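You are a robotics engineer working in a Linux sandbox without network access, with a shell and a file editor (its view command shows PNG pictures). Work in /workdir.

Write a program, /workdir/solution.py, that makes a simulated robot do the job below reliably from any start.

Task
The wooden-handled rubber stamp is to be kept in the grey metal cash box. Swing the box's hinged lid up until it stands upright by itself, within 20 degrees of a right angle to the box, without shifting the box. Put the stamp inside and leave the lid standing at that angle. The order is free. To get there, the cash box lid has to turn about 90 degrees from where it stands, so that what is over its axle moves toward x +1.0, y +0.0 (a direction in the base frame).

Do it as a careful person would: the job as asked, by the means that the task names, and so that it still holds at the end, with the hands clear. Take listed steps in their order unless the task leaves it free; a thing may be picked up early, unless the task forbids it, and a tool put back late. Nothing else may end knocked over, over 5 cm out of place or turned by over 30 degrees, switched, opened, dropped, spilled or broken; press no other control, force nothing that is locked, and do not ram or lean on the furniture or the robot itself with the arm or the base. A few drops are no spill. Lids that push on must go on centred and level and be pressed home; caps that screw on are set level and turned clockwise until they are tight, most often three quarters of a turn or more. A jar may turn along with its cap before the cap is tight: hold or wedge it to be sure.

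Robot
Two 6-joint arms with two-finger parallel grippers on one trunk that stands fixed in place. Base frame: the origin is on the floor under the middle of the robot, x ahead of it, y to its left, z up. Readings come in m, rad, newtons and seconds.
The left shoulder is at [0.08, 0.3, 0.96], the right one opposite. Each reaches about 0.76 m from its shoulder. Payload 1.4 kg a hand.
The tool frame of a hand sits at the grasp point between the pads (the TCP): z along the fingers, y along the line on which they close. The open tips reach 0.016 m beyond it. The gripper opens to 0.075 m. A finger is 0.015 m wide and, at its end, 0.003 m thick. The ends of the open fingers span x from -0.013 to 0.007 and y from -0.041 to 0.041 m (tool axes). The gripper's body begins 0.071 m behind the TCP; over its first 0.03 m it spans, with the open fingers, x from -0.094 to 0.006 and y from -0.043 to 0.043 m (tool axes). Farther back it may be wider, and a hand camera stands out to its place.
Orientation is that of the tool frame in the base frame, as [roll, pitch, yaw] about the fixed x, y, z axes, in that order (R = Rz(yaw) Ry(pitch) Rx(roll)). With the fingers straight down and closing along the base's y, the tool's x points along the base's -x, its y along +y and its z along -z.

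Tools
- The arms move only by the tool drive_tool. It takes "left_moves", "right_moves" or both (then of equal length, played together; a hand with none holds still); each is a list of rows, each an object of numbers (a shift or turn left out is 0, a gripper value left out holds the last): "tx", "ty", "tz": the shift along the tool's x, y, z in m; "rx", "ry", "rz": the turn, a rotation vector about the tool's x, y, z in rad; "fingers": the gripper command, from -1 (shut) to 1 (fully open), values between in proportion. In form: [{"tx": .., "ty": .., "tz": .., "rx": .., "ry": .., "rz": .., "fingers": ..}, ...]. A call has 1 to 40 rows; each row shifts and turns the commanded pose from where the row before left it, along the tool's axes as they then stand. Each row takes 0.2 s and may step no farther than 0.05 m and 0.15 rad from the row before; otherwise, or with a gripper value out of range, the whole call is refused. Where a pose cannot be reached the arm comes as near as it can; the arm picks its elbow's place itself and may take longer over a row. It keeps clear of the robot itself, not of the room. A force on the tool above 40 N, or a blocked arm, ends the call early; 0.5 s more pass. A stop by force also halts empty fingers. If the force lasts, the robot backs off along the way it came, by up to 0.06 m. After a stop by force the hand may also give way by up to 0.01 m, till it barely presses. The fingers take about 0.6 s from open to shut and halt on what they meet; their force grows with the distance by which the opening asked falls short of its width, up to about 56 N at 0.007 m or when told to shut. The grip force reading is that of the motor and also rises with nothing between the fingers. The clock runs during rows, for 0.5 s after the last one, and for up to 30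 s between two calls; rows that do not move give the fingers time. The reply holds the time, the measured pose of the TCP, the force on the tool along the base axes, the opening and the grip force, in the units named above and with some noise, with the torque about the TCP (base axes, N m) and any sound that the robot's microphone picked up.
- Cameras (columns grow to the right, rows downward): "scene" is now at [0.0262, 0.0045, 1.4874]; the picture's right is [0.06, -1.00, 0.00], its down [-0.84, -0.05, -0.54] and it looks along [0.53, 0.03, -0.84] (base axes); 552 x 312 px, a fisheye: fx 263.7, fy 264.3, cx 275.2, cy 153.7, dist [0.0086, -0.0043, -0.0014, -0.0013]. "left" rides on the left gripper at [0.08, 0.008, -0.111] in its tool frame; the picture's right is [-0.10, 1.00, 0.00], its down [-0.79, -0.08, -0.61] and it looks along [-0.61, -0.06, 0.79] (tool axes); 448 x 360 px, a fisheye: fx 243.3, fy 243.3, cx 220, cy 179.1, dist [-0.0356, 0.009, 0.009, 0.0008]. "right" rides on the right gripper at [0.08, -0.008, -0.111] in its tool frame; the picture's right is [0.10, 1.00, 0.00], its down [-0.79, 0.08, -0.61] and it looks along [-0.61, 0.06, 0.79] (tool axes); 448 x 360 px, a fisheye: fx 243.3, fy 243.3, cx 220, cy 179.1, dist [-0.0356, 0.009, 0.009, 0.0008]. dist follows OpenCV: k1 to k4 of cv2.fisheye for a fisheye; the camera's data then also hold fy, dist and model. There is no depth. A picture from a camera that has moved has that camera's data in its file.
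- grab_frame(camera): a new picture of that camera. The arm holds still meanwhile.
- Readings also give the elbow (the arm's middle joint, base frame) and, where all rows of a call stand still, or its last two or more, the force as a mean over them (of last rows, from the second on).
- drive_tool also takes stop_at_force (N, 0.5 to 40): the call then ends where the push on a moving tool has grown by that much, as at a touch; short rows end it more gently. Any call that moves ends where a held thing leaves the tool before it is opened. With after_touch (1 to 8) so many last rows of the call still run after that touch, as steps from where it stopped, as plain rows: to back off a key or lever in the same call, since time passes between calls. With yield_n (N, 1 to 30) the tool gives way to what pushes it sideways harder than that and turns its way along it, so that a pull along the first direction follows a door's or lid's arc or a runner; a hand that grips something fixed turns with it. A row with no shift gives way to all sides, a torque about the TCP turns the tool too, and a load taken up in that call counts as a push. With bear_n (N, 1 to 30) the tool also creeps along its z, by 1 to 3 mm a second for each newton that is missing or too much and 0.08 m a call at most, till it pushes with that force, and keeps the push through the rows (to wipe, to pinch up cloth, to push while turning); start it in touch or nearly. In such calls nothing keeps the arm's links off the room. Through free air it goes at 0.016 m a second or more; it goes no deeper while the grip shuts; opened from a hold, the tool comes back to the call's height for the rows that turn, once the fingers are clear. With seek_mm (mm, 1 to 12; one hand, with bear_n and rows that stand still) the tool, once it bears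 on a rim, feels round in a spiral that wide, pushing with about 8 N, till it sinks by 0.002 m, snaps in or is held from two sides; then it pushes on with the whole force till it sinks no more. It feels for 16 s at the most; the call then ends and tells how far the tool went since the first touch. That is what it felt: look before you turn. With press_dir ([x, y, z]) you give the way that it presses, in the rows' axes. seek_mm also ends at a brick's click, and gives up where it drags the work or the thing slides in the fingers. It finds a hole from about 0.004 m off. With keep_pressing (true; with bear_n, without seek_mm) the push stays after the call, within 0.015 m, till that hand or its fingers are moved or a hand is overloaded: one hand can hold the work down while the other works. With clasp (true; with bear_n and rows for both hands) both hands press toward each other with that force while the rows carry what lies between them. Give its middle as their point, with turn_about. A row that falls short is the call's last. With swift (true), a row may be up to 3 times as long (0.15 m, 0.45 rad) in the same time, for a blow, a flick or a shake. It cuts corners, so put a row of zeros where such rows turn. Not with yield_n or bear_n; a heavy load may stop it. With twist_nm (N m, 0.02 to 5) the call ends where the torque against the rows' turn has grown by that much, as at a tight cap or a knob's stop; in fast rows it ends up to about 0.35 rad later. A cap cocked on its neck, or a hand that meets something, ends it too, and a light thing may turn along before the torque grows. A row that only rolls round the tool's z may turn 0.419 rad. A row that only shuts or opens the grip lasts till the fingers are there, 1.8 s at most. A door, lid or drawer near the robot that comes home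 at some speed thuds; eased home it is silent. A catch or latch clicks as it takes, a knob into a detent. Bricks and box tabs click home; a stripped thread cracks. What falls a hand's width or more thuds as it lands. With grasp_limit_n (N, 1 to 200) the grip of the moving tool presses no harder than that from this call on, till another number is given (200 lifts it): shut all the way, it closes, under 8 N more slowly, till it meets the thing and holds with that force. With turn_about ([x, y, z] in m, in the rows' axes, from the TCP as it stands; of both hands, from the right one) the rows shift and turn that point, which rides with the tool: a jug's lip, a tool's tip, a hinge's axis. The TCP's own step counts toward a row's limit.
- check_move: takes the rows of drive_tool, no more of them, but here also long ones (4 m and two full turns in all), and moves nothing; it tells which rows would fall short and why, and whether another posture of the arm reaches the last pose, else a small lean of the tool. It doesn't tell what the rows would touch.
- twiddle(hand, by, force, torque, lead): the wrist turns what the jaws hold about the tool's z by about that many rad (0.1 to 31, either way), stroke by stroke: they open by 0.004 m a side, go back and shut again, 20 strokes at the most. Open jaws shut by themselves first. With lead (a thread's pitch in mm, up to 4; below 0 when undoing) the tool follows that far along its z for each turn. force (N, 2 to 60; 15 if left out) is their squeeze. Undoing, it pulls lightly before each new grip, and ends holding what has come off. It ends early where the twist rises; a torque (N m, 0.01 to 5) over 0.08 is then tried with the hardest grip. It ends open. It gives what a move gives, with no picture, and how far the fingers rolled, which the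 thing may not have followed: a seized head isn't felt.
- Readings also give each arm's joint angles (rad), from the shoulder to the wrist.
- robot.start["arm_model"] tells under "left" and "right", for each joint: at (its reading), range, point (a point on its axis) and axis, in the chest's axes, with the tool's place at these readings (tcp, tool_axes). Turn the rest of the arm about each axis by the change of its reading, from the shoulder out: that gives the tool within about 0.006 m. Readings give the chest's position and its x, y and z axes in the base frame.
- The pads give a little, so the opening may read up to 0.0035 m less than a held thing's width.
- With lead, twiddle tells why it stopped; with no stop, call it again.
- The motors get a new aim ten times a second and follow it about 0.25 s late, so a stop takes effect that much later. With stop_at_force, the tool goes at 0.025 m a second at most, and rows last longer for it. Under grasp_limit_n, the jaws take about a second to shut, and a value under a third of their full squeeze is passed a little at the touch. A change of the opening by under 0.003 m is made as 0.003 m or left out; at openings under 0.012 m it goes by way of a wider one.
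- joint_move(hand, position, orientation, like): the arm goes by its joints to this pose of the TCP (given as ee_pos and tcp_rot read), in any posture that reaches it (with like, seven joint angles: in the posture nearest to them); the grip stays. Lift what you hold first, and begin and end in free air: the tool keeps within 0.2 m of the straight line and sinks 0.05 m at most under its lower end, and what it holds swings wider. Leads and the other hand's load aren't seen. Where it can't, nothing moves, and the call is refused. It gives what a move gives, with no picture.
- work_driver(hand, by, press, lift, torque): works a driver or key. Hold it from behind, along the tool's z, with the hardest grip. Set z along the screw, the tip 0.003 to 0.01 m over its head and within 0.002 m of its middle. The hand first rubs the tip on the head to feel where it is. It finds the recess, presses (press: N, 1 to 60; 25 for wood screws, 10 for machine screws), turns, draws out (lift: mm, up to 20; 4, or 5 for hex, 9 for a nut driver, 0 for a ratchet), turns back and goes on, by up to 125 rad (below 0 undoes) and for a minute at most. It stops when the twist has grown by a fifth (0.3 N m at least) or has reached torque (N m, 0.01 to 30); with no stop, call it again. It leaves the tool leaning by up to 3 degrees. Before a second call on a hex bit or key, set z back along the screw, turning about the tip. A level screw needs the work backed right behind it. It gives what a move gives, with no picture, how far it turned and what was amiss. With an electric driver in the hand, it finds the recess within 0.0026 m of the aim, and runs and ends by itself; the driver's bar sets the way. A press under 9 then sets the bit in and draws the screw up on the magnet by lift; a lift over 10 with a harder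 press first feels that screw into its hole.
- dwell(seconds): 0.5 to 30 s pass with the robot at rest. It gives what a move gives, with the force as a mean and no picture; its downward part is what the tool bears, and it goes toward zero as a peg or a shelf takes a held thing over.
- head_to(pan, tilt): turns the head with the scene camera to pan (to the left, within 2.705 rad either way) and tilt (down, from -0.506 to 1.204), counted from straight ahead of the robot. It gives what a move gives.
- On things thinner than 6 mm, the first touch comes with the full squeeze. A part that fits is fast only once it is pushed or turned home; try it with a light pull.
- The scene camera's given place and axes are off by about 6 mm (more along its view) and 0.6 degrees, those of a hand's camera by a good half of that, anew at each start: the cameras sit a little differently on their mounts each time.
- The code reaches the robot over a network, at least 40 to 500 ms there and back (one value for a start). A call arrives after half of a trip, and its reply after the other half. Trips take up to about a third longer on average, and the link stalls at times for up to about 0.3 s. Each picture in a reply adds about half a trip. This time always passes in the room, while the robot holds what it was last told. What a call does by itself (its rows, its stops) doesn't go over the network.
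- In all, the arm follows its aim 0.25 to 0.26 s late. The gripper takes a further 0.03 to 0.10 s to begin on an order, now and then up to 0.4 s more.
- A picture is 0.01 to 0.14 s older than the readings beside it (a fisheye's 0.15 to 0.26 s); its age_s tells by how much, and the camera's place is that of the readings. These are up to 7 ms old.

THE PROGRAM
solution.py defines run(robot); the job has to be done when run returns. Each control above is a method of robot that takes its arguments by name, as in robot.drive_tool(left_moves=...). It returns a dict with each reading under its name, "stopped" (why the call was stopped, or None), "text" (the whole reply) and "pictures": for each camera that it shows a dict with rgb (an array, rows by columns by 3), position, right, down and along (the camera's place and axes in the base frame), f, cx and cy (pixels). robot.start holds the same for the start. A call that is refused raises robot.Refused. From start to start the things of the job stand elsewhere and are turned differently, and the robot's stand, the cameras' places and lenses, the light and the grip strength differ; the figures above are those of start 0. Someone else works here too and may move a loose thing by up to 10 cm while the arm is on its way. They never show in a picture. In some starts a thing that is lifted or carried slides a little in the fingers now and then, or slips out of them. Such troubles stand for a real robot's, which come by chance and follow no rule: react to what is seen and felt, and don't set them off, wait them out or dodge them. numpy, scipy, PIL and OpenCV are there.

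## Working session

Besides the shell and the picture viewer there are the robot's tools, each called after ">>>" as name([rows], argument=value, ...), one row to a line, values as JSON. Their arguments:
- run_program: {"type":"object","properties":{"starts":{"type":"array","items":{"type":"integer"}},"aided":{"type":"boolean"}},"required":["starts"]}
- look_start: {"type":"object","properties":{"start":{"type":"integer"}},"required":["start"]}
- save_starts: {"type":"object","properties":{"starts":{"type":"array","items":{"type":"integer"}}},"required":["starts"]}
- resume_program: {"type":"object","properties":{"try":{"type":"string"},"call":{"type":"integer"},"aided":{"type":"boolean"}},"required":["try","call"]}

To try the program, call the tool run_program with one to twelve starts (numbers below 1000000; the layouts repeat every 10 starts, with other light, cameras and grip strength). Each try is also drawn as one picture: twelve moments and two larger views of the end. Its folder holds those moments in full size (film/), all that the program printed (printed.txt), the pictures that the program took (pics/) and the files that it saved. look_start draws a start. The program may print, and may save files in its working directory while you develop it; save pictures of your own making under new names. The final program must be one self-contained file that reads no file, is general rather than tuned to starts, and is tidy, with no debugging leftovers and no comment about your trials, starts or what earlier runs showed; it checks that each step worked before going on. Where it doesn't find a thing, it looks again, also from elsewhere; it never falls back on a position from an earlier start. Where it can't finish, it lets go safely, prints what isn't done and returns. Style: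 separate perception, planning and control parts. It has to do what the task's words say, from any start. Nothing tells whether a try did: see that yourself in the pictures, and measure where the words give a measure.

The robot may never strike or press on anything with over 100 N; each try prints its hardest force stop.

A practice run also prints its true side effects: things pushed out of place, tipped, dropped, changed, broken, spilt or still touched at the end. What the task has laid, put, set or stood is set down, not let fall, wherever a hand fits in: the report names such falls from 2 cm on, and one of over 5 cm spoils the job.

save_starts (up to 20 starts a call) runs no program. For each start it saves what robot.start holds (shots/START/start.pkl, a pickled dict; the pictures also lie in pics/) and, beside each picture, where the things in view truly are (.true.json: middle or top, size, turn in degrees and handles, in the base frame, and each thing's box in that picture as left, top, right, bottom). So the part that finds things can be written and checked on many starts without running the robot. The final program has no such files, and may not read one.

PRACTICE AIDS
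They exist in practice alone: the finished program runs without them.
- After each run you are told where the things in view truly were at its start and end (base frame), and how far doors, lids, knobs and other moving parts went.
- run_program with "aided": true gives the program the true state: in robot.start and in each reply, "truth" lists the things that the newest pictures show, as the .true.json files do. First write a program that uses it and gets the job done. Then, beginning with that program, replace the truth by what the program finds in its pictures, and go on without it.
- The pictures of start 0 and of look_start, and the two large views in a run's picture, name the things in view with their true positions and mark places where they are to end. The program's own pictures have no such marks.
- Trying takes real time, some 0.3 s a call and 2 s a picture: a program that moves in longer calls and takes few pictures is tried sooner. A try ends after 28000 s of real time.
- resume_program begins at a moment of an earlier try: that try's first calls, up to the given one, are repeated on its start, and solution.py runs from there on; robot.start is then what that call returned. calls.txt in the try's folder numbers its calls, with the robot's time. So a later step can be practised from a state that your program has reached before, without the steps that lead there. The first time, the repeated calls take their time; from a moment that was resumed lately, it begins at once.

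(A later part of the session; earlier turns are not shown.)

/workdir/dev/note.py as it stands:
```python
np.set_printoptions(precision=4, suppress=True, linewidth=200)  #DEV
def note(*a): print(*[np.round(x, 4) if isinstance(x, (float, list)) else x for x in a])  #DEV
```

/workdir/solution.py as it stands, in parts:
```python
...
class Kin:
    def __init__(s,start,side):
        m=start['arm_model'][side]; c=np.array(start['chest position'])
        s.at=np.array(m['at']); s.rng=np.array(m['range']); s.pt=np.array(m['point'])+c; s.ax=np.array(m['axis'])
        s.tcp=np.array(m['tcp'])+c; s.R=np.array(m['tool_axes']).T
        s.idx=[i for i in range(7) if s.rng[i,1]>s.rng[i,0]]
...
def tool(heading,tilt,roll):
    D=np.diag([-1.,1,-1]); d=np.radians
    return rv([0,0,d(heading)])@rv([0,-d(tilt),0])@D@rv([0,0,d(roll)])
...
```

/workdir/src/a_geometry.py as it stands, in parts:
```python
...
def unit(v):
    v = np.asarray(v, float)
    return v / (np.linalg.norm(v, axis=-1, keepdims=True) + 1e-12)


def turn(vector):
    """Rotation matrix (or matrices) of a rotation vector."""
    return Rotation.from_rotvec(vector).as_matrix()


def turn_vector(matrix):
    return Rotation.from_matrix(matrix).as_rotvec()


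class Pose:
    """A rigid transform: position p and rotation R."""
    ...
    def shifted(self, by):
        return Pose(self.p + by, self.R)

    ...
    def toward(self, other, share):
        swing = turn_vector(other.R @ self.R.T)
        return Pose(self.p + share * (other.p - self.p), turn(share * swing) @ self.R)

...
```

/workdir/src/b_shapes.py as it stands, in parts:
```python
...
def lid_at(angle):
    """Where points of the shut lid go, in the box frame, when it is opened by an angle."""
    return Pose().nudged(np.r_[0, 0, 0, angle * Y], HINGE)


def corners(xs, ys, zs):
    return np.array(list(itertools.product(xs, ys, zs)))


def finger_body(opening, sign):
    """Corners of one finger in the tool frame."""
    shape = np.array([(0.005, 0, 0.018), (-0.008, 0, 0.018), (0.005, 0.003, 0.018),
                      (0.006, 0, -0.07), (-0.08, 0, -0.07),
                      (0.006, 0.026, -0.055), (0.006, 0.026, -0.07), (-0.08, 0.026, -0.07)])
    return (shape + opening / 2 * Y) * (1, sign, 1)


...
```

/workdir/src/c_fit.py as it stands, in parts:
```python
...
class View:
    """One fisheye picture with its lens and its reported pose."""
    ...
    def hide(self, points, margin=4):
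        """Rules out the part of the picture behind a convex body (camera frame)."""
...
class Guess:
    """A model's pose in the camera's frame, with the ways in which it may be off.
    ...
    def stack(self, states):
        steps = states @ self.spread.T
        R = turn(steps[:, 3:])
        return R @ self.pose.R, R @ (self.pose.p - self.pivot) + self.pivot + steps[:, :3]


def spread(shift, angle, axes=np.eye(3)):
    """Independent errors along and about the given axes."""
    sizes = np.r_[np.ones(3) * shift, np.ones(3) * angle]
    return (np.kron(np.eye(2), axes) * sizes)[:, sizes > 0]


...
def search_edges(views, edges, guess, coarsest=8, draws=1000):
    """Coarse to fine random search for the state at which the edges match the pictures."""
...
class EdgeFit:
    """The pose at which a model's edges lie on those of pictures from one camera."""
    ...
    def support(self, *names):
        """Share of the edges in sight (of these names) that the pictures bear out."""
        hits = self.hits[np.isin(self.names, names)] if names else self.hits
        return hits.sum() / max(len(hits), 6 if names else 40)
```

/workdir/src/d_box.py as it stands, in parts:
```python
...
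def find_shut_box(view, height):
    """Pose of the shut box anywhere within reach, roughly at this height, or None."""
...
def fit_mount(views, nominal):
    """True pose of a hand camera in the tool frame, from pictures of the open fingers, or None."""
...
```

```bash
cd /workdir; cat > src/f_plan.py <<'E'
# =============================================================================
# Planning: reach, clearance and ways through free air
# =============================================================================

class Trouble(Exception):
    """A step of the job did not work."""


def tool_turn(heading, tilt, roll=0.0):
    """The tool leaning from straight down toward a heading, then rolled about its fingers."""
    return turn(heading * Z) @ turn(-tilt * Y) @ np.diag([-1.0, 1, -1]) @ turn(roll * Z)


def tool_with(point, at, R):
    """The tool pose with this rotation that puts a point of the tool at a place."""
    return Pose(at - R @ point, R)


class Arm:
    """Kinematics of one arm, for stacks of joint angles."""

    def __init__(self, start, side):
        model = start["arm_model"][side]
        chest = Pose(start["chest position"], np.transpose(start["chest axes"]))
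        limits = np.array(model["range"])
        self.moving = limits[:, 1] > limits[:, 0]
        self.low, self.high = (limits[self.moving] + (0.05, -0.05)).T
        self.rest = np.array(model["at"])[self.moving]
        self.points = chest(model["point"])[self.moving]
        self.axes = unit(np.array(model["axis"])[self.moving] @ chest.R.T)
        self.tool = chest @ Pose(model["tcp"], np.transpose(model["tool_axes"]))
        self.base = self.points[0]

    def heading_to(self, point):
        return np.arctan2(point[1] - self.base[1], point[0] - self.base[0])

    def forward(self, angles):
        """Tool positions, rotations and Jacobians."""
        R, p = np.tile(np.eye(3), (len(angles), 1, 1)), np.zeros((len(angles), 3))
        joints = []
        for point, axis, angle in zip(self.points, self.axes, (angles - self.rest).T):
            pivot = R @ point + p
            joints.append((pivot, R @ axis))
            R = R @ turn(angle[:, None] * axis)
            p = pivot - R @ point
        tcp = R @ self.tool.p + p
        columns = [np.c_[np.cross(axis, tcp - pivot), axis] for pivot, axis in joints]
        return tcp, R @ self.tool.R, np.stack(columns, axis=-1)

    def solve(self, poses):
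        """Joint angles for tool poses, and whether each pose is reached."""
        places, turns = np.array([t.p for t in poses]), np.array([t.R for t in poses])
        angles = np.tile(self.rest, (len(poses), 1))
        weight = np.array([1, 1, 1, 0.2, 0.2, 0.2])[:, None]
        for _ in range(35):
            p, R, J = self.forward(angles)
            miss = weight * np.c_[places - p, turn_vector(turns @ np.swapaxes(R, 1, 2))][..., None]
            J = weight * J
            Jt = np.swapaxes(J, 1, 2)
            step = np.linalg.solve(Jt @ J + 1e-4 * np.eye(J.shape[2]), Jt @ miss)[..., 0]
            step /= np.maximum(1, np.abs(step).max(axis=1, keepdims=True) / 0.3)
            angles = np.clip(angles + step, self.low, self.high)
        return angles, np.linalg.norm(miss[..., 0], axis=1) < 0.001

    def reaches(self, poses):
        return self.solve(poses)[1]

    def sweep(self, stops):
        """Tool poses on the way through several postures."""
        legs = [np.linspace(a, b, 2 + int(np.abs(b - a).max() / 0.09))[1:]
                for a, b in zip(stops, stops[1:])]
        return [Pose(p, R) for p, R, _ in zip(*self.forward(np.concatenate(legs)))]


def filled(body):
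    """Points that fill a convex body given by its corners."""
    pairs = np.array(list(itertools.combinations(body, 2)))
    return np.r_[body, *[pairs[:, 0] * s + pairs[:, 1] * (1 - s) for s in (0.25, 0.5, 0.75)]]


def hand_points(opening, mount):
    bodies = [finger_body(opening, -1), finger_body(opening, 1), PALM_BODY, WRIST_BODY,
              mount(CAMERA_BODY)]
    stalk = np.linspace(mount(-0.02 * Z), (-0.01, 0, -0.14), 8)
    return np.concatenate([filled(body) for body in bodies] + [stalk])


def block_distance(points, low, high):
    beyond = np.maximum(np.subtract(low, points), np.subtract(points, high))
    return np.linalg.norm(np.maximum(beyond, 0), axis=-1) + np.minimum(beyond.max(axis=-1), 0)


class Site:
    """What is known of the work place: the box (and so the table) and its lid's angle."""

    def __init__(self, box):
        self.box, self.lid = box, 0.0

    def box_clearance(self, points):
        local = self.box.inv(points)
        from_wall = np.abs(block_distance(local[..., :2], (-BOX_X, -BOX_Y), (BOX_X, BOX_Y)))
        walls = np.hypot(from_wall, np.maximum(local[..., 2] - BOX_RIM, 0)) - BOX_WALL
        on_lid = lid_at(self.lid).inv(local)
        lid = block_distance(on_lid, (-BOX_X - LIP_DEPTH, -BOX_Y, BOX_RIM), (BOX_X, BOX_Y, LID_TOP))
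        handle = block_distance(on_lid, (-0.008, -0.06, LID_TOP), (0.008, 0.06, CARRY_HANDLE_TOP))
        return np.minimum(walls, np.minimum(lid, handle)).min(axis=-1)

    def clearance(self, points):
        """Least distance of points from the box, its lid and the table."""
        return np.minimum(self.box_clearance(points), points[..., 2].min(axis=-1) - self.box.p[2])


def plan_route(arm, site, body, start, goal, margin=0.035):
    """Tool poses from start to goal that keep a body (tool frame) clear of box and table."""
    def room(poses):
        return site.clearance(np.array([pose(body) for pose in poses]))

    def aside(pose, up, back):
        return pose.shifted(up * Z - back * unit((pose.p - arm.base) * (1, 1, 0)))

    ends = room([start, goal]) - 0.004
    detours = [(0, 0), (0.04, 0.04), (0.08, 0), (0.08, 0.1), (0.14, 0.03), (0.02, 0.12)]
    for first, last in sorted(itertools.product(detours, detours), key=np.sum):
        stops, reached = arm.solve([start, aside(start, *first), aside(goal, *last), goal])
        if not reached[1:].all():
            continue
        route = arm.sweep(stops)
        gone = np.array([[pose.gap(end)[0] for end in (start, goal)] for pose in route])
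        if np.all(room(route) >= np.minimum(margin, (ends + 0.15 * gone).min(axis=1))):
            return route
    raise Trouble("no clear way for the hand")


E
cat > src/g_planlid.py <<'E'
# =============================================================================
# Planning: the lid
# =============================================================================

class LidPlan:
    """Tool poses for lifting the lid by its lip with the lower of the two open fingers.

    The hand lies on its side with its camera outward; the finger works beside the lock.
    """

    START_RADIUS, END_RADIUS = HINGE[0] + BOX_X, 0.145
    END_ANGLE = np.radians(97)

    def __init__(self, arm, box):
        self.box = box
        self.outward = np.sign(arm.base[1])
        self.tip = FINGERTIP - self.outward * FULL_OPENING / 2 * Y
        self.lane = -self.outward * 0.021
        for self.tilt, self.swivel in itertools.product(np.radians([74, 71, 68, 64, 60]),
                                                        np.radians([8, 0, 16, -10])):
            if arm.reaches(self.all_poses()).all():
                return
        raise Trouble("the lid is out of reach")

    def all_poses(self):
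        arc = [self.on_arc(angle) for angle in np.linspace(0, self.END_ANGLE + 0.1, 6)]
        return [self.lookout(0), self.before_wall(0.03, 0.036), self.before_wall(0, 0.04), *arc]

    def pose(self, place, tilt, swivel):
        R = tool_turn(self.outward * swivel, tilt, self.outward * np.pi / 2)
        return self.box @ tool_with(self.tip, np.asarray(place), R)

    def lookout(self, number):
        """One of several poses from which the hand's camera sees the whole box."""
        gap, side, height, tilt = [(0.07, 0, 0.125, 58), (0.08, 0.02, 0.165, 48),
                                   (0.05, -0.02, 0.19, 40)][number % 3]
        return self.pose((-BOX_X - gap, self.outward * side, height), *np.radians([tilt, 12]))

    def before_wall(self, gap, height):
        return self.pose((-BOX_X - gap, self.lane, height), self.tilt, self.swivel)

    def on_arc(self, angle):
        """The finger at an angle about the hinge: under the lip at first, later inside the lid."""
        radius = np.interp(angle, np.radians([35, 65]), [self.START_RADIUS, self.END_RADIUS])
        place = HINGE + radius * np.array([-np.cos(angle), 0, np.sin(angle)]) + self.lane * Y
        return self.pose(place, np.interp(angle, np.radians([10, 70]), [self.tilt, np.radians(82)]),
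                         np.interp(angle, np.radians([45, 90]), [self.swivel, np.radians(-5)]))

    def tip_place(self, tool):
        """The fingertip in the box frame."""
        return self.box.inv(tool(self.tip))

    def tip_polar(self, tool):
        """The fingertip's angle about the hinge and its distance from it."""
        x, _, z = self.tip_place(tool) - HINGE
        return np.arctan2(z, -x), np.hypot(x, z)


E
cat > src/j_control.py <<'E'
# =============================================================================
# Control: one hand
# =============================================================================

class Stopped(Trouble):
    """The robot ended a move early."""


class Hand:
    """Drives one hand and keeps track of where it truly is.

    Three poses differ on this soft arm: `aim` is commanded, `read` is what the motors report
    and `pose` is that reading corrected by what the hand's camera saw of the box.
    """

    def __init__(self, robot, side):
        self.robot, self.side = robot, side
        self.arm = Arm(robot.start, side)
        self.drift, self.twist = np.zeros(3), np.eye(3)
        self.located = self.calibrated = False
        self.take(robot.start)
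        self.aim = self.read
        self.finger_views = []
        self.mount = self.nominal_mount = self.read.inv @ self.grab().pose

    def take(self, reply):
        R = Rotation.from_euler("xyz", reply[self.side + "_tcp_rot"]).as_matrix()
        self.read = Pose(reply[self.side + "_ee_pos"], R)
        self.opening = reply[self.side + "_opening"]
        self.reply = reply  #DEV

    @property
    def pose(self):
        return Pose(self.read.p + self.drift, self.read.R @ self.twist)

    @property
    def camera(self):
        return self.pose @ self.mount

    def as_read(self, pose):
        return Pose(pose.p - self.drift, pose.R @ self.twist.T)

    def set_camera(self, camera):
        """Takes this as the camera's true pose from now on."""
        pose = camera @ self.mount.inv
        self.drift, self.twist = pose.p - self.read.p, self.read.R.T @ pose.R
        self.located = True

    def grab(self):
        picture = self.robot.grab_frame(camera=self.side)["pictures"][self.side]
        if not self.calibrated and self.opening > FULL_OPENING - 0.001:
            self.finger_views.append(View(picture))
        return View(picture)

    def look(self):
        """A picture of the hand's camera in which the hand itself is ruled out."""
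        view = self.grab()
        if not self.calibrated and len(self.finger_views) > 1:
            mount = fit_mount(self.finger_views[-3:], self.nominal_mount)
            if mount is not None:
                self.mount, self.calibrated = mount, True
        for body in (finger_body(self.opening, -1), finger_body(self.opening, 1),
                     PALM_BODY, WRIST_BODY):
            view.hide(self.mount.inv(body))
        keep(view, side=self.side, pose=self.pose, read=self.read, mount=self.mount, opening=self.opening, truth=self.reply.get("truth"))  #DEV
        return view

    def send(self, rows):
        for first in range(0, len(rows), 40):
            reply = self.robot.drive_tool(**{self.side + "_moves": rows[first:first + 40]})
            self.take(reply)
            if reply["stopped"]:
                self.aim = self.read
                note("STOP", reply["text"])  #DEV
                raise Stopped(str(reply["stopped"]))
        trace(self)  #DEV

    def drive(self, aims, stride, rests=1):
        """Moves the aim through poses, by `stride` metres a row at most, then lets it rest."""
        rows = []
        for goal in aims:
            start = self.aim
            distance, angle = start.gap(goal)
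            count = max(1, int(np.ceil(max(distance / stride, angle / 0.14))))
            for share in np.arange(1, count + 1) / count:
                step = self.aim.inv @ start.toward(goal, share)
                values = np.r_[step.p, turn_vector(step.R)].tolist()
                rows.append(dict(zip(("tx", "ty", "tz", "rx", "ry", "rz"), values)))
                self.aim = start.toward(goal, share)
        self.send(rows + [{"tx": 0.0}] * rests)

    def move(self, poses, stride=0.035):
        self.drive([self.as_read(pose) for pose in poses], stride)

    def move_on(self, goal, point, stride=0.008):
        """Moves the aim by what a point of the tool lacks to its goal; the arm's lag carries over."""
        R = self.as_read(goal).R
        self.drive([tool_with(point, self.aim(point) + goal(point) - self.pose(point), R)], stride)

    def set_fingers(self, opening):
        self.send([{"fingers": float(2 * opening / FULL_OPENING - 1)}] * 3)


E
cat >> dev/note.py <<'E'
import pickle  #DEV
KEPT = []  #DEV
def keep(view, **k):  #DEV
    KEPT.append(dict(rgb=view.rgb.astype(np.uint8), usable=view.usable, vpose=(view.pose.p, view.pose.R), focal=view.focal, centre=view.centre, lens=view.lens, **{a: ((b.p, b.R) if isinstance(b, Pose) else b) for a, b in k.items()}))  #DEV
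    pickle.dump(KEPT[-1], open("kept.pkl", "ab"))  #DEV
def trace(h):  #DEV
    T = {t['name']: t for t in h.reply.get('truth', [])}  #DEV
    extra = [l for l in h.reply['text'].split('\n') if not l.startswith(('time', 'left', 'right', 'chest', 'head'))]  #DEV
    note('   .', h.side[0], h.reply['time'], h.pose.p, 'lag', (1e3 * (h.aim.p - h.read.p)).round(1), 'F', h.reply[h.side + '_force'], 'op', h.opening, *([T.get('cash box lid', {}).get('now'), T.get('cash box', {}).get('centre'), T.get('cash box', {}).get('yaw'), *[T.get('rubber stamp', {}).get(k) for k in ('centre', 'yaw', 'tilt')]] if T else []), *extra)  #DEV
E
cat > dev/e2.py <<'E'
def locate(hand, site):
    view = hand.look()
    wide = not hand.located
    guess = Guess(hand.camera.inv @ site.box, spread(0.014, 0.06) if wide else spread(0.003, 0.012), hand.mount.inv.p)
    fit = EdgeFit([view], SHUT_BOX, guess, search_edges([view], SHUT_BOX, guess, 8 if wide else 3))
    hand.set_camera(site.box @ fit.pose.inv)
    note('locate', fit.support(), fit.support('top'), fit.support('seam'), fit.support('lip'), hand.drift*1e3, np.degrees(turn_vector(hand.twist)))
def run(robot):
    robot.head_to(pan=0.0, tilt=0.9); robot.dwell(seconds=0.5)
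    hand = Hand(robot, 'left')
    scene=lambda: View(robot.grab_frame(camera='scene')['pictures']['scene'])
    site = Site(find_shut_box(scene(), 0.76))
    plan = LidPlan(hand.arm, site.box); note('plan', np.degrees([plan.tilt, plan.swivel]))
    body = hand_points(FULL_OPENING, hand.mount)
    tell = lambda: note('tip', 1e3*(plan.tip_place(hand.pose)+(BOX_X,0,0)), np.degrees(plan.tip_polar(hand.pose)[0]), 1e3*plan.tip_polar(hand.pose)[1])
    hand.move(plan_route(hand.arm, site, body, hand.pose, plan.lookout(0))); locate(hand, site)
    hand.move([plan.before_wall(0.04, 0.06), plan.before_wall(0.028, 0.036)], 0.02); locate(hand, site); tell()
    hand.move_on(plan.before_wall(0.010, 0.042), plan.tip); locate(hand, site); tell()
    hand.move_on(plan.before_wall(0.001, 0.048), plan.tip, 0.004); tell()
    for k in range(6):
        hand.move_on(plan.before_wall(0.001, plan.tip_place(hand.pose)[2]+0.012), plan.tip); tell()
        if plan.tip_polar(hand.pose)[0] > np.radians(3): break
    for k in range(25):
        a, r = plan.tip_polar(hand.pose)
        if k in (1,4,7,10): hand.look()
        if a > plan.END_ANGLE - 0.02: break
        goal = plan.on_arc(min(a + np.radians(7), plan.END_ANGLE))
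        ga, gr = plan.tip_polar(goal)
        goal = goal.shifted(site.box.R @ (max(0, r - gr - 0.006) * np.array([-np.cos(ga), 0, np.sin(ga)])))
        hand.move_on(goal, plan.tip); tell()
    hand.move([hand.pose.shifted(site.box.R @ (-0.1, 0, 0))]); hand.look()
    hand.move([plan.lookout(1)]); hand.look()
    hand.move(plan_route(hand.arm, site, body, hand.pose, Pose((0.30,0.32,0.98),tool_turn(0.1,0.35))))
    keep(scene(), side='scene', box=site.box)
E
cat src/*.py dev/note.py dev/e2.py > solution.py; python3 -c "import solution"; python3 --version
```

```text
Python 3.13.15
```

>>> run_program(starts=[0], aided=true)

```text
start 0: the program ran to its end; ended at 46 s after 38 calls; force stops 0; side effects: none; picture: runs/008_start0/film.png
truly, at the start (base frame, m): cash box lid middle [0.598, 0.1, 0.836], turned to -0.0 degrees (shut 0.0, open 105.0); rubber stamp middle [0.695, -0.129, 0.799], turned -28.0 degrees; cash box middle [0.6, 0.1, 0.786], turned -90.0 degrees; job card middle [0.795, 0.45, 0.76], turned -90.0 degrees
truly, at the end (base frame, m): cash box lid middle [0.731, 0.1, 0.894], turned to 105.0 degrees (shut 0.0, open 105.0); rubber stamp middle [0.695, -0.129, 0.799], turned -28.0 degrees; cash box middle [0.601, 0.1, 0.786], turned -90.0 degrees; coin middle [0.581, 0.15, 0.765], turned -90.0 degrees; coin middle [0.616, 0.04, 0.765], turned 30.0 degrees; coin middle [0.611, 0.115, 0.765], turned -50.0 degrees; coin middle [0.576, 0.069, 0.765], turned -10.0 degrees
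truly, parts that move: cash box lid turns from 0 (shut) to 105 (open) degrees: -0 at the start, -0 to 105 on the way, 105 at the end
] -90.0 [ 0.695 -0.129  0.799] -28.0 0
tip [ 12.1013 -22.6227 118.7441] 22.2954 170.6569
   . l 24.9 [0.5346 0.068  0.9467] lag [10.  -2.7 22.7] F [-4.7 -0.7 -0.2] op 0.0751 29.2 [0.601 0.1   0.786] -90.0 [ 0.695 -0.129  0.799] -28.0 0
tip [ 23.4773 -22.6133 140.5387] 30.5668 170.1701
   . l 26.3 [0.551  0.0685 0.9729] lag [ 6.3 -1.8 12.1] F [-5.2  1.2 -1.3] op 0.0751 40.1 [0.601 0.1   0.786] -90.0 [ 0.695 -0.129  0.799] -28.0 0
tip [ 41.7492 -22.6847 167.0486] 41.395 170.9627
   . l 27.7 [0.5722 0.07   0.9952] lag [ 2.8 -1.7 -0.1] F [-2.   0.8  1.4] op 0.0751 51.0 [0.601 0.1   0.786] -90.0 [ 0.695 -0.129  0.799] -28.0 0
tip [ 64.7926 -22.1913 189.7445] 52.2229 171.7416
   . l 29.1 [0.5894 0.0702 1.0073] lag [ 5.  -0.4 -5.8] F [-5.2  2.9  2. ] op 0.0751 58.5 [0.601 0.1   0.786] -90.0 [ 0.695 -0.129  0.799] -28.0 0
tip [ 83.5857 -22.4422 202.2832] 59.7679 171.6256
   . l 30.5 [0.6109 0.0717 1.0024] lag [ 4.  -0.2  2.8] F [-4.2  2.9 -0.7] op 0.0751 59.6 [0.601 0.1   0.786] -90.0 [ 0.695 -0.129  0.799] -28.0 0
tip [105.0545 -21.1825 197.3789] 65.6312 157.4021
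   . l 32.0 [0.6304 0.0714 1.0056] lag [4.  0.5 0.6] F [-3.9  0.5  0.9] op 0.0751 62.8 [0.601 0.1   0.786] -90.0 [ 0.695 -0.129  0.799] -28.0 0
tip [125.02   -22.0514 200.7333] 72.9575 153.4726
   . l 33.4 [0.6517 0.073  1.0092] lag [ 2.   0.2 -4.5] F [-5.9  2.7  1.7] op 0.0751 71.2 [0.601 0.1   0.786] -90.0 [ 0.695 -0.129  0.799] -28.0 0
tip [146.812  -20.8607 204.5142] 81.2419 152.2899
   . l 34.7 [0.6707 0.0738 1.0056] lag [ 1.8 -0.4 -5.2] F [-4.7  2.5  0.2] op 0.0751 78.2 [0.601 0.1   0.786] -90.0 [ 0.695 -0.129  0.799] -28.0 0
tip [165.7318 -20.4123 200.9142] 88.3359 146.9762
   . l 36.2 [0.6865 0.0713 1.0035] lag [ 3.8  1.5 -5.6] F [-5.4  2.4  0.8] op 0.0751 105.0 [0.601 0.1   0.786] -90.0 [ 0.695 -0.129  0.799] -28.0 0
tip [181.5753 -22.8797 198.8272] 94.5696 145.289
   . l 37.2 [0.6928 0.0745 1.0024] lag [ 3.6  0.1 -5.5] F [-5.6  2.4  0.4] op 0.0751 105.0 [0.601 0.1   0.786] -90.0 [ 0.695 -0.129  0.799] -28.0 0
tip [187.8542 -19.6042 197.7272] 97.0812 144.8319
   . l 38.5 [0.5952 0.0748 0.9966] lag [-2.4  0.5  5.8] F [ 3.9 -2.3 -1.1] op 0.0751 105.0 [0.601 0.1   0.786] -90.0 [ 0.695 -0.129  0.799] -28.0 0
   . l 40.4 [0.4493 0.1221 0.9633] lag [ 0.1 -4.8  6.8] F [-2.3  2.9 -2.5] op 0.0751 105.0 [0.601 0.1   0.786] -90.0 [ 0.695 -0.129  0.799] -28.0 0
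   . l 45.7 [0.3036 0.3199 0.9808] lag [-3.6  0.1 -0.8] F [ 2.6 -1.   1. ] op 0.0751 105.0 [0.601 0.1   0.786] -90.0 [ 0.695 -0.129  0.799] -28.0 0
```

```bash
cd /workdir && ls -la . src dev runs
```

```text
.:
total 76
drwxr-xr-x  9 agent agent  4096 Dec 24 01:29 .
drwxr-xr-x 22 root  root   4096 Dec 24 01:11 ..
drwxr-xr-x  2 agent agent  4096 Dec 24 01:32 dev
drwxr-xr-x  2 agent agent  4096 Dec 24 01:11 pics
drwxr-xr-x 20 agent agent  4096 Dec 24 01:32 runs
drwxr-xr-x 22 agent agent  4096 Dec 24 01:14 shots
-rw-r--r--  1 agent agent 33538 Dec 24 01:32 solution.py
drwxr-xr-x  2 agent agent  4096 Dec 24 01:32 src
drwxr-xr-x  3 agent agent  4096 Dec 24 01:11 start0
drwxr-xr-x  2 agent agent  4096 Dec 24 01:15 view

dev:
total 305972
drwxr-xr-x 2 agent agent      4096 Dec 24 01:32 .
drwxr-xr-x 9 agent agent      4096 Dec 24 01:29 ..
-rw-r--r-- 1 agent agent      2676 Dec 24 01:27 ba.py
-rw-r--r-- 1 agent agent      3367 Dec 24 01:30 ba_box.py
-rw-r--r-- 1 agent agent      4080 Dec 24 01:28 ba_hand.py
-rw-r--r-- 1 agent agent      9784 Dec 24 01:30 c_fit_old.py
-rw-r--r-- 1 agent agent      1583 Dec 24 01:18 cam.py
-rw-r--r-- 1 agent agent       374 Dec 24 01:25 data.py
-rw-r--r-- 1 agent agent      1314 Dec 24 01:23 e1.py
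-rw-r--r-- 1 agent agent      2245 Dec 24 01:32 e2.py
-rw-r--r-- 1 agent agent       856 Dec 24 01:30 env.py
-rw-r--r-- 1 agent agent 313235492 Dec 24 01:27 fits.pkl
-rw-r--r-- 1 agent agent      1345 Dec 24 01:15 kin.py
-rw-r--r-- 1 agent agent      1838 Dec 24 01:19 lib0.py
-rw-r--r-- 1 agent agent       812 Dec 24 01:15 mont.py
-rw-r--r-- 1 agent agent      1093 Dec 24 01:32 note.py
-rw-r--r-- 1 agent agent       561 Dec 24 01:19 show.py

runs:
total 80
drwxr-xr-x 20 agent agent 4096 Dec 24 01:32 .
drwxr-xr-x  9 agent agent 4096 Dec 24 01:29 ..
drwxr-xr-x  4 agent agent 4096 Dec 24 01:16 002_start0
drwxr-xr-x  4 agent agent 4096 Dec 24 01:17 003_start0
drwxr-xr-x  4 agent agent 4096 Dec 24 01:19 004_start0
drwxr-xr-x  4 agent agent 4096 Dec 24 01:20 005_start0
drwxr-xr-x  4 agent agent 4096 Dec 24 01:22 006_start0
drwxr-xr-x  4 agent agent 4096 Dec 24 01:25 007_start0
drwxr-xr-x  4 agent agent 4096 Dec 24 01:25 007_start1
drwxr-xr-x  4 agent agent 4096 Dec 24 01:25 007_start12
drwxr-xr-x  4 agent agent 4096 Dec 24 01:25 007_start16
drwxr-xr-x  4 agent agent 4096 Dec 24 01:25 007_start2
drwxr-xr-x  4 agent agent 4096 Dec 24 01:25 007_start3
drwxr-xr-x  4 agent agent 4096 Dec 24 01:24 007_start4
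drwxr-xr-x  4 agent agent 4096 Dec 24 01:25 007_start5
drwxr-xr-x  4 agent agent 4096 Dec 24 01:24 007_start6
drwxr-xr-x  4 agent agent 4096 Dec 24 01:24 007_start7
drwxr-xr-x  4 agent agent 4096 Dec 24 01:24 007_start8
drwxr-xr-x  4 agent agent 4096 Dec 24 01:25 007_start9
drwxr-xr-x  4 agent agent 4096 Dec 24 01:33 008_start0

src:
total 52
drwxr-xr-x 2 agent agent  4096 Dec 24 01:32 .
drwxr-xr-x 9 agent agent  4096 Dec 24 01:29 ..
-rw-r--r-- 1 agent agent  1866 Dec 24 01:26 a_geometry.py
-rw-r--r-- 1 agent agent  1524 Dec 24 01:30 b_shapes.py
-rw-r--r-- 1 agent agent 10121 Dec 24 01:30 c_fit.py
-rw-r--r-- 1 agent agent  3724 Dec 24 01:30 d_box.py
-rw-r--r-- 1 agent agent  6007 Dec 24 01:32 f_plan.py
-rw-r--r-- 1 agent agent  2714 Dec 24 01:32 g_planlid.py
-rw-r--r-- 1 agent agent  4244 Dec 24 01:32 j_control.py
```

```bash
cd /workdir && cat src/a_geometry.py src/b_shapes.py src/c_fit.py src/d_box.py
```

```text
import itertools

import cv2
import numpy as np
from scipy import ndimage
from scipy.optimize import least_squares
from scipy.spatial.transform import Rotation

# =============================================================================
# Geometry
# =============================================================================

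X, Y, Z = np.eye(3)


def unit(v):
    v = np.asarray(v, float)
    return v / (np.linalg.norm(v, axis=-1, keepdims=True) + 1e-12)


def turn(vector):
    """Rotation matrix (or matrices) of a rotation vector."""
    return Rotation.from_rotvec(vector).as_matrix()


def turn_vector(matrix):
    return Rotation.from_matrix(matrix).as_rotvec()


class Pose:
    """A rigid transform: position p and rotation R."""

    def __init__(self, p=(0, 0, 0), R=np.eye(3)):
        self.p = np.array(p, float)
        self.R = np.array(R, float)

    def __matmul__(self, other):
        return Pose(self(other.p), self.R @ other.R)

    def __call__(self, points):
        return np.asarray(points, float) @ self.R.T + self.p

    @property
    def inv(self):
        return Pose(-self.p @ self.R, self.R.T)

    @property
    def yaw(self):
        return np.arctan2(self.R[1, 0], self.R[0, 0])

    def shifted(self, by):
        return Pose(self.p + by, self.R)

    def nudged(self, step, about):
        """Turned by step[3:] about a point, then shifted by step[:3]."""
        R = turn(step[3:])
        return Pose(R @ (self.p - about) + about + step[:3], R @ self.R)

    def toward(self, other, share):
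        swing = turn_vector(other.R @ self.R.T)
        return Pose(self.p + share * (other.p - self.p), turn(share * swing) @ self.R)

    def gap(self, other):
        """Distance and angle to another pose."""
        return (np.linalg.norm(other.p - self.p),
                np.linalg.norm(turn_vector(other.R @ self.R.T)))


# =============================================================================
# Shapes of the things and of the hand (metres)
# =============================================================================

# Box frame: origin under its middle on the table, x toward the hinge, z up.
BOX_X, BOX_Y = 0.084, 0.125
BOX_WALL, BOX_FLOOR, BOX_RIM = 0.003, 0.004, 0.053
HINGE = np.array([0.086, 0.0, 0.054])
LID_TOP, CARRY_HANDLE_TOP = 0.082, 0.099
LID_STOP = np.radians(105)
LIP_Y, LIP_UNDERSIDE, LIP_DEPTH = 0.035, 0.056, 0.007
COIN_RADIUS = 0.012

# Tool frame: the end of a finger's inner face when the jaws are shut.
FINGERTIP = np.array([-0.001, 0.0, 0.018])
FULL_OPENING = 0.075


def lid_at(angle):
    """Where points of the shut lid go, in the box frame, when it is opened by an angle."""
    return Pose().nudged(np.r_[0, 0, 0, angle * Y], HINGE)


def corners(xs, ys, zs):
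    return np.array(list(itertools.product(xs, ys, zs)))


def finger_body(opening, sign):
    """Corners of one finger in the tool frame."""
    shape = np.array([(0.005, 0, 0.018), (-0.008, 0, 0.018), (0.005, 0.003, 0.018),
                      (0.006, 0, -0.07), (-0.08, 0, -0.07),
                      (0.006, 0.026, -0.055), (0.006, 0.026, -0.07), (-0.08, 0.026, -0.07)])
    return (shape + opening / 2 * Y) * (1, sign, 1)


PALM_BODY = corners((-0.094, 0.006), (-0.046, 0.046), (-0.071, -0.1))
WRIST_BODY = corners((-0.078, -0.01), (-0.034, 0.034), (-0.1, -0.19))
CAMERA_BODY = corners((-0.02, 0.02), (-0.02, 0.02), (-0.035, 0.002))


# =============================================================================
# Perception: pictures, and fitting edge models to them
# =============================================================================

class View:
    """One fisheye picture with its lens and its reported pose."""

    def __init__(self, picture):
        self.rgb = np.asarray(picture["rgb"], np.float32)
        self.grey = self.rgb.mean(axis=2)
        axes = np.array([picture[k] for k in ("right", "down", "along")], float).T
        self.pose = Pose(picture["position"], Rotation.from_matrix(axes).as_matrix())
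        self.focal = np.array([picture["f"], picture.get("fy", picture["f"])])
        self.centre = np.array([picture["cx"], picture["cy"]])
        self.lens = np.r_[np.asarray(picture["dist"])[::-1], 1.0]
        self.usable = np.zeros(self.grey.shape, bool)
        self.usable[4:-4, 4:-4] = True

    def pixels(self, points):
        """Pixels of points given in the camera's frame."""
        radius = np.hypot(points[..., 0], points[..., 1]) + 1e-12
        angle = np.arctan2(radius, points[..., 2])
        scale = angle * np.polyval(self.lens, angle ** 2) / radius
        return points[..., :2] * scale[..., None] * self.focal + self.centre

    def rays(self, pixels):
        """Unit rays, in the camera's frame, through pixels."""
        flat = (np.asarray(pixels, float) - self.centre) / self.focal
        radius = np.linalg.norm(flat, axis=-1, keepdims=True) + 1e-12
        angle = radius
        for _ in range(8):
            angle = radius / np.polyval(self.lens, angle ** 2)
        return np.concatenate([flat * np.sin(angle) / radius, np.cos(angle)], axis=-1)

    def hide(self, points, margin=4):
        """Rules out the part of the picture behind a convex body (camera frame)."""
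        shares = np.linspace(0, 1, 5)[:, None, None, None]
        dense = (shares * points[:, None] + (1 - shares) * points).reshape(-1, 3)
        hull = cv2.convexHull(self.pixels(dense).round().astype(np.int32))
        mask = np.zeros(self.grey.shape, np.uint8)
        cv2.fillConvexPoly(mask, hull, 1)
        cv2.polylines(mask, [hull], True, 1, 2 * margin + 1)
        self.usable &= mask == 0


def nearest(image, pixels):
    column = np.clip(np.rint(pixels[..., 0]).astype(int), 0, image.shape[1] - 1)
    row = np.clip(np.rint(pixels[..., 1]).astype(int), 0, image.shape[0] - 1)
    return image[row, column]


def sample(image, pixels):
    return ndimage.map_coordinates(image, [pixels[..., 1], pixels[..., 0]], order=1, mode="nearest")


DARK_OUTSIDE, ANY_STEP, DARK_LINE, BRIGHT_LINE = range(4)

EDGE = np.dtype([("point", float, 3), ("rival", float, 3), ("along", float, 3), ("out", float, 3),
                 ("facing", float, 3), ("kind", int), ("name", "U12")])


def edge(name, a, b, count, out, kind=DARK_OUTSIDE, facing=(0, 0, 0), rival=(0, 0, 0)):
    """Samples of a straight model edge from a to b, with `out` pointing to its outer side.

    It is seen only from where `facing` points. A parallel edge, offset by `rival`, takes over
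    where that one forms the outline.
    """
    samples = np.zeros(count, EDGE)
    samples["point"] = np.linspace(a, b, count)
    samples["along"] = unit(np.subtract(b, a))
    for field, value in dict(rival=rival, out=out, facing=facing, kind=kind, name=name).items():
        samples[field] = value
    return samples


def moved(edges, pose):
    edges = edges.copy()
    edges["point"] = pose(edges["point"])
    for field in ("rival", "along", "out", "facing"):
        edges[field] = edges[field] @ pose.R.T
    return edges


def seen_from(edges, eye):
    """The edges that face an eye, each put where its outline appears from there."""
    edges = edges[np.sum((eye - edges["point"]) * edges["facing"], axis=1) >= 0].copy()
    out = unit(np.cross(edges["along"], edges["point"] - eye))
    out *= np.sign(np.sum(out * edges["out"], axis=1, keepdims=True))
    overtaken = np.sum(edges["rival"] * out, axis=1, keepdims=True) > 0
    edges["point"] += overtaken * edges["rival"]
    edges["out"] = out
    return edges


def project_edges(view, edges, R, p):
    """Pixels and outward normals of edges, for one pose or a stack of poses."""
    def pixels(points):
        return view.pixels(points @ np.swapaxes(R, -1, -2) + p[..., None, :])
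    at = pixels(edges["point"])
    along = unit(pixels(edges["point"] + 1e-4 * edges["along"]) - at)
    normal = np.stack([-along[..., 1], along[..., 0]], axis=-1)
    out = pixels(edges["point"] + 1e-4 * edges["out"]) - at
    return at, normal * np.sign(np.sum(normal * out, axis=-1, keepdims=True))


class Guess:
    """A model's pose in the camera's frame, with the ways in which it may be off.

    Each column of `spread` is a shift and a turn (about `pivot`) of one standard deviation.
    """

    def __init__(self, pose, spread, pivot):
        self.pose, self.spread, self.pivot = pose, np.asarray(spread), np.asarray(pivot, float)
        self.size = self.spread.shape[1]

    def at(self, state):
        return self.pose.nudged(self.spread @ state, self.pivot)

    def stack(self, states):
        steps = states @ self.spread.T
        R = turn(steps[:, 3:])
        return R @ self.pose.R, R @ (self.pose.p - self.pivot) + self.pivot + steps[:, :3]


def spread(shift, angle, axes=np.eye(3)):
    """Independent errors along and about the given axes."""
    sizes = np.r_[np.ones(3) * shift, np.ones(3) * angle]
    return (np.kron(np.eye(2), axes) * sizes)[:, sizes > 0]


def edge_response(kind, inner, middle, outer):
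    """How much three brightness values across an edge look like its kind."""
    return np.select(
        [kind == DARK_OUTSIDE, kind == ANY_STEP, kind == DARK_LINE],
        [inner - outer, np.abs(inner - outer), inner + outer - 2 * middle],
        2 * middle - inner - outer)


def edge_match(view, edges, guess, states, blur):
    """For each state, how well the edges match the blurred picture (1 at best)."""
    shade = np.log(cv2.GaussianBlur(view.grey, (0, 0), 0.6 * blur) + 15)
    edges = seen_from(edges, guess.at(states.mean(axis=0)).inv.p)
    if blur > 3:
        edges = edges[edges["kind"] <= ANY_STEP]
    at, normal = project_edges(view, edges, *guess.stack(states))
    response = edge_response(edges["kind"],
                             *(nearest(shade, at + k * blur * normal) for k in (-1, 0, 1)))
    return np.where(nearest(view.usable, at), np.tanh(response / 0.35), 0.3).mean(axis=1)


def search_edges(views, edges, guess, coarsest=8, draws=1000):
    """Coarse to fine random search for the state at which the edges match the pictures."""
    random = np.random.default_rng(0)
    mean, cover = np.zeros(guess.size), 1.5 * np.eye(guess.size)
    for blur in np.geomspace(coarsest, 1.5, 12):
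        states = random.multivariate_normal(mean, cover, draws)
        score = np.mean([edge_match(view, edges, guess, states, blur) for view in views], axis=0)
        best = states[np.argsort(score - 0.002 * np.sum(states ** 2, axis=1))[-40:]]
        mean, cover = best.mean(axis=0), 1.5 * np.cov(best.T) + 0.03 * cover
    return mean


def trace_edges(view, edges, at, normal, reach):
    """Offset in pixels from each expected edge to the one in the picture, and its contrast."""
    step, half = 0.25, 6
    count = int(reach / step) + half
    across = np.arange(-count, count + 1) * step
    along = np.stack([normal[:, 1], -normal[:, 0]], axis=-1)
    grid = (at[:, None, None] + across[None, :, None, None] * normal[:, None, None]
            + np.arange(-2, 3)[None, None, :, None] * along[:, None, None])
    profile = ndimage.gaussian_filter1d(sample(view.grey, grid).mean(axis=2), 2, axis=1)
    response = edge_response(edges["kind"][:, None], profile[:, :-2 * half],
                             profile[:, half:-half], profile[:, 2 * half:])
    across = across[half:-half]
    peaks = (response >= np.roll(response, 1, 1)) & (response >= np.roll(response, -1, 1))
    peaks[:, [0, -1]] = False
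    response = response * peaks / (profile.mean(axis=1, keepdims=True) + 15)
    best = np.argmax(response * np.exp(-0.5 * (across / reach) ** 2), axis=1)
    return across[best], response[np.arange(len(at)), best]


def match_edges(view, edges, pose, reach):
    """The edges in sight, where the picture has them, their normals and the trust in each."""
    edges = seen_from(edges, pose.inv.p)
    at, normal = project_edges(view, edges, pose.R, pose.p)
    keep = nearest(view.usable, at)
    edges, at, normal = edges[keep], at[keep], normal[keep]
    offset, contrast = trace_edges(view, edges, at, normal, reach)
    return edges, at + offset[:, None] * normal, normal, np.clip((contrast - 0.03) / 0.12, 0, 1)


class EdgeFit:
    """The pose at which a model's edges lie on those of pictures from one camera."""

    def __init__(self, views, edges, guess, state=None, reaches=(4, 3, 2, 2)):
        self.state = np.zeros(guess.size) if state is None else state
        for reach in reaches:
            matches = [match_edges(view, edges, guess.at(self.state), reach) for view in views]
            shown, found, normal, trust = map(np.concatenate, zip(*matches))

            def misses(state):
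                at = views[0].pixels(guess.at(state)(shown["point"]))
                return np.sum((at - found) * normal, axis=1)

            for tolerance in (reach, reach / 2, reach / 4):
                weight = np.sqrt(trust / (1 + (misses(self.state) / tolerance) ** 2))
                self.state = least_squares(lambda s: np.r_[weight * misses(s), s], self.state,
                                           method="lm").x
        self.pose = guess.at(self.state)
        self.names = shown["name"]
        self.hits = (np.abs(misses(self.state)) < 1.0) & (trust > 0.3)
        self.debug = shown, found, normal, trust, misses(self.state)  #DEV

    def support(self, *names):
        """Share of the edges in sight (of these names) that the pictures bear out."""
        hits = self.hits[np.isin(self.names, names)] if names else self.hits
        return hits.sum() / max(len(hits), 6 if names else 40)


# =============================================================================
# Perception: the box, its lid and the hand's own fingers
# =============================================================================

def shut_box_edges():
    """The outline of the shut lid's bright top, the seam below it and the lip."""
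    top_x, top_y, top_z, inset, crown = 0.0826, 0.1243, 0.0756, 0.008, 0.0053
    seam_z, lip_top = 0.0535, 0.0639
    edges = [edge("lip", (-BOX_X, -0.028, lip_top), (-BOX_X, 0.028, lip_top), 10, Z, facing=-X)]
    for s in (-1, 1):
        edges += [
            edge("top", (s * top_x, -0.11, top_z), (s * top_x, 0.11, top_z), 24, s * X,
                 rival=(-s * inset, 0, crown)),
            edge("top", (-0.072, s * top_y, top_z), (0.072, s * top_y, top_z), 18, s * Y,
                 rival=(0, -s * inset, crown)),
            edge("seam", (-BOX_X, s * 0.045, seam_z), (-BOX_X, s * 0.115, seam_z), 12, -Z,
                 DARK_LINE, facing=-X),
            edge("seam", (-0.07, s * BOX_Y, seam_z), (0.07, s * BOX_Y, seam_z), 12, -Z,
                 DARK_LINE, facing=s * Y - 0.3 * Z),
            edge("lip", (-0.0875, s * LIP_Y, 0.0615), (-0.0865, s * LIP_Y, 0.0625), 4, s * Y,
                 facing=-X)]
    return np.concatenate(edges)


def open_finger_edges():
    lines = [((-0.0067, -0.0004, 0.0141), (-0.0517, 0.0022, -0.0359), 14, -Y),
             ((0.0063, 0.0073, -0.0111), (0.0065, 0.0235, -0.0514), 12, Y),
             ((0.0058, 0.0028, 0.0159), (0.0062, 0.0055, -0.0003), 5, Y),
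             ((0.0046, 0.0018, 0.0179), (0.0046, 0.0016, 0.0179), 2, Z)]
    edges = []
    for s, (a, b, count, out) in itertools.product((-1, 1), lines):
        a, b = (np.array([a, b]) + FULL_OPENING / 2 * Y) * (1, s, 1)
        edges.append(edge("finger", a, b, count, out * (1, s, 1), ANY_STEP))
    return np.concatenate(edges)


SHUT_BOX = shut_box_edges()
LID_OUTLINE = SHUT_BOX[SHUT_BOX["name"] == "top"]
OPEN_FINGERS = open_finger_edges()


def level_guess(view, pose, shift, depth, yaw):
    """A guess of a thing that stands level: off sideways, along the line of sight, and in yaw."""
    local = view.pose.inv @ pose
    ways = spread((shift, shift, 0), (0, 0, yaw), view.pose.R.T)
    if depth:
        ways = np.c_[ways, np.r_[depth * unit(local.p), 0, 0, 0]]
    return Guess(local, ways, local.p)


def find_shut_box(view, height):
    """Pose of the shut box anywhere within reach, roughly at this height, or None."""
    anywhere = level_guess(view, Pose((0.55, 0, height)), 1, 0, 1)
    states = corners(np.arange(-0.25, 0.26, 0.02), np.arange(-0.45, 0.46, 0.02),
                     np.radians(np.arange(-48, 49, 12)))
    score = edge_match(view, LID_OUTLINE[::2], anywhere, states, 6)
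    fits = []
    for _ in range(3):
        state = states[np.argmax(score)]
        score[np.linalg.norm((states - state)[:, :2], axis=1) < 0.05] = -1
        guess = level_guess(view, view.pose @ anywhere.at(state), 0.015, 0.06, 0.12)
        fits.append(EdgeFit([view], LID_OUTLINE, guess,
                            search_edges([view], LID_OUTLINE, guess, 5, 400)))
    best = max(fits, key=EdgeFit.support)
    note("scene box support", [f.support() for f in fits])  #DEV
    return view.pose @ best.pose if best.support() > 0.75 else None


def fit_mount(views, nominal):
    """True pose of a hand camera in the tool frame, from pictures of the open fingers, or None."""
    guess = Guess(nominal.inv, spread((0.003, 0.003, 0.006), 0.007), np.zeros(3))
    fit = EdgeFit(views, OPEN_FINGERS, guess, search_edges(views, OPEN_FINGERS, guess, 4, 1500))
    note("mount support", fit.support(), fit.state)  #DEV
    return fit.pose.inv if fit.support() > 0.55 else None
```

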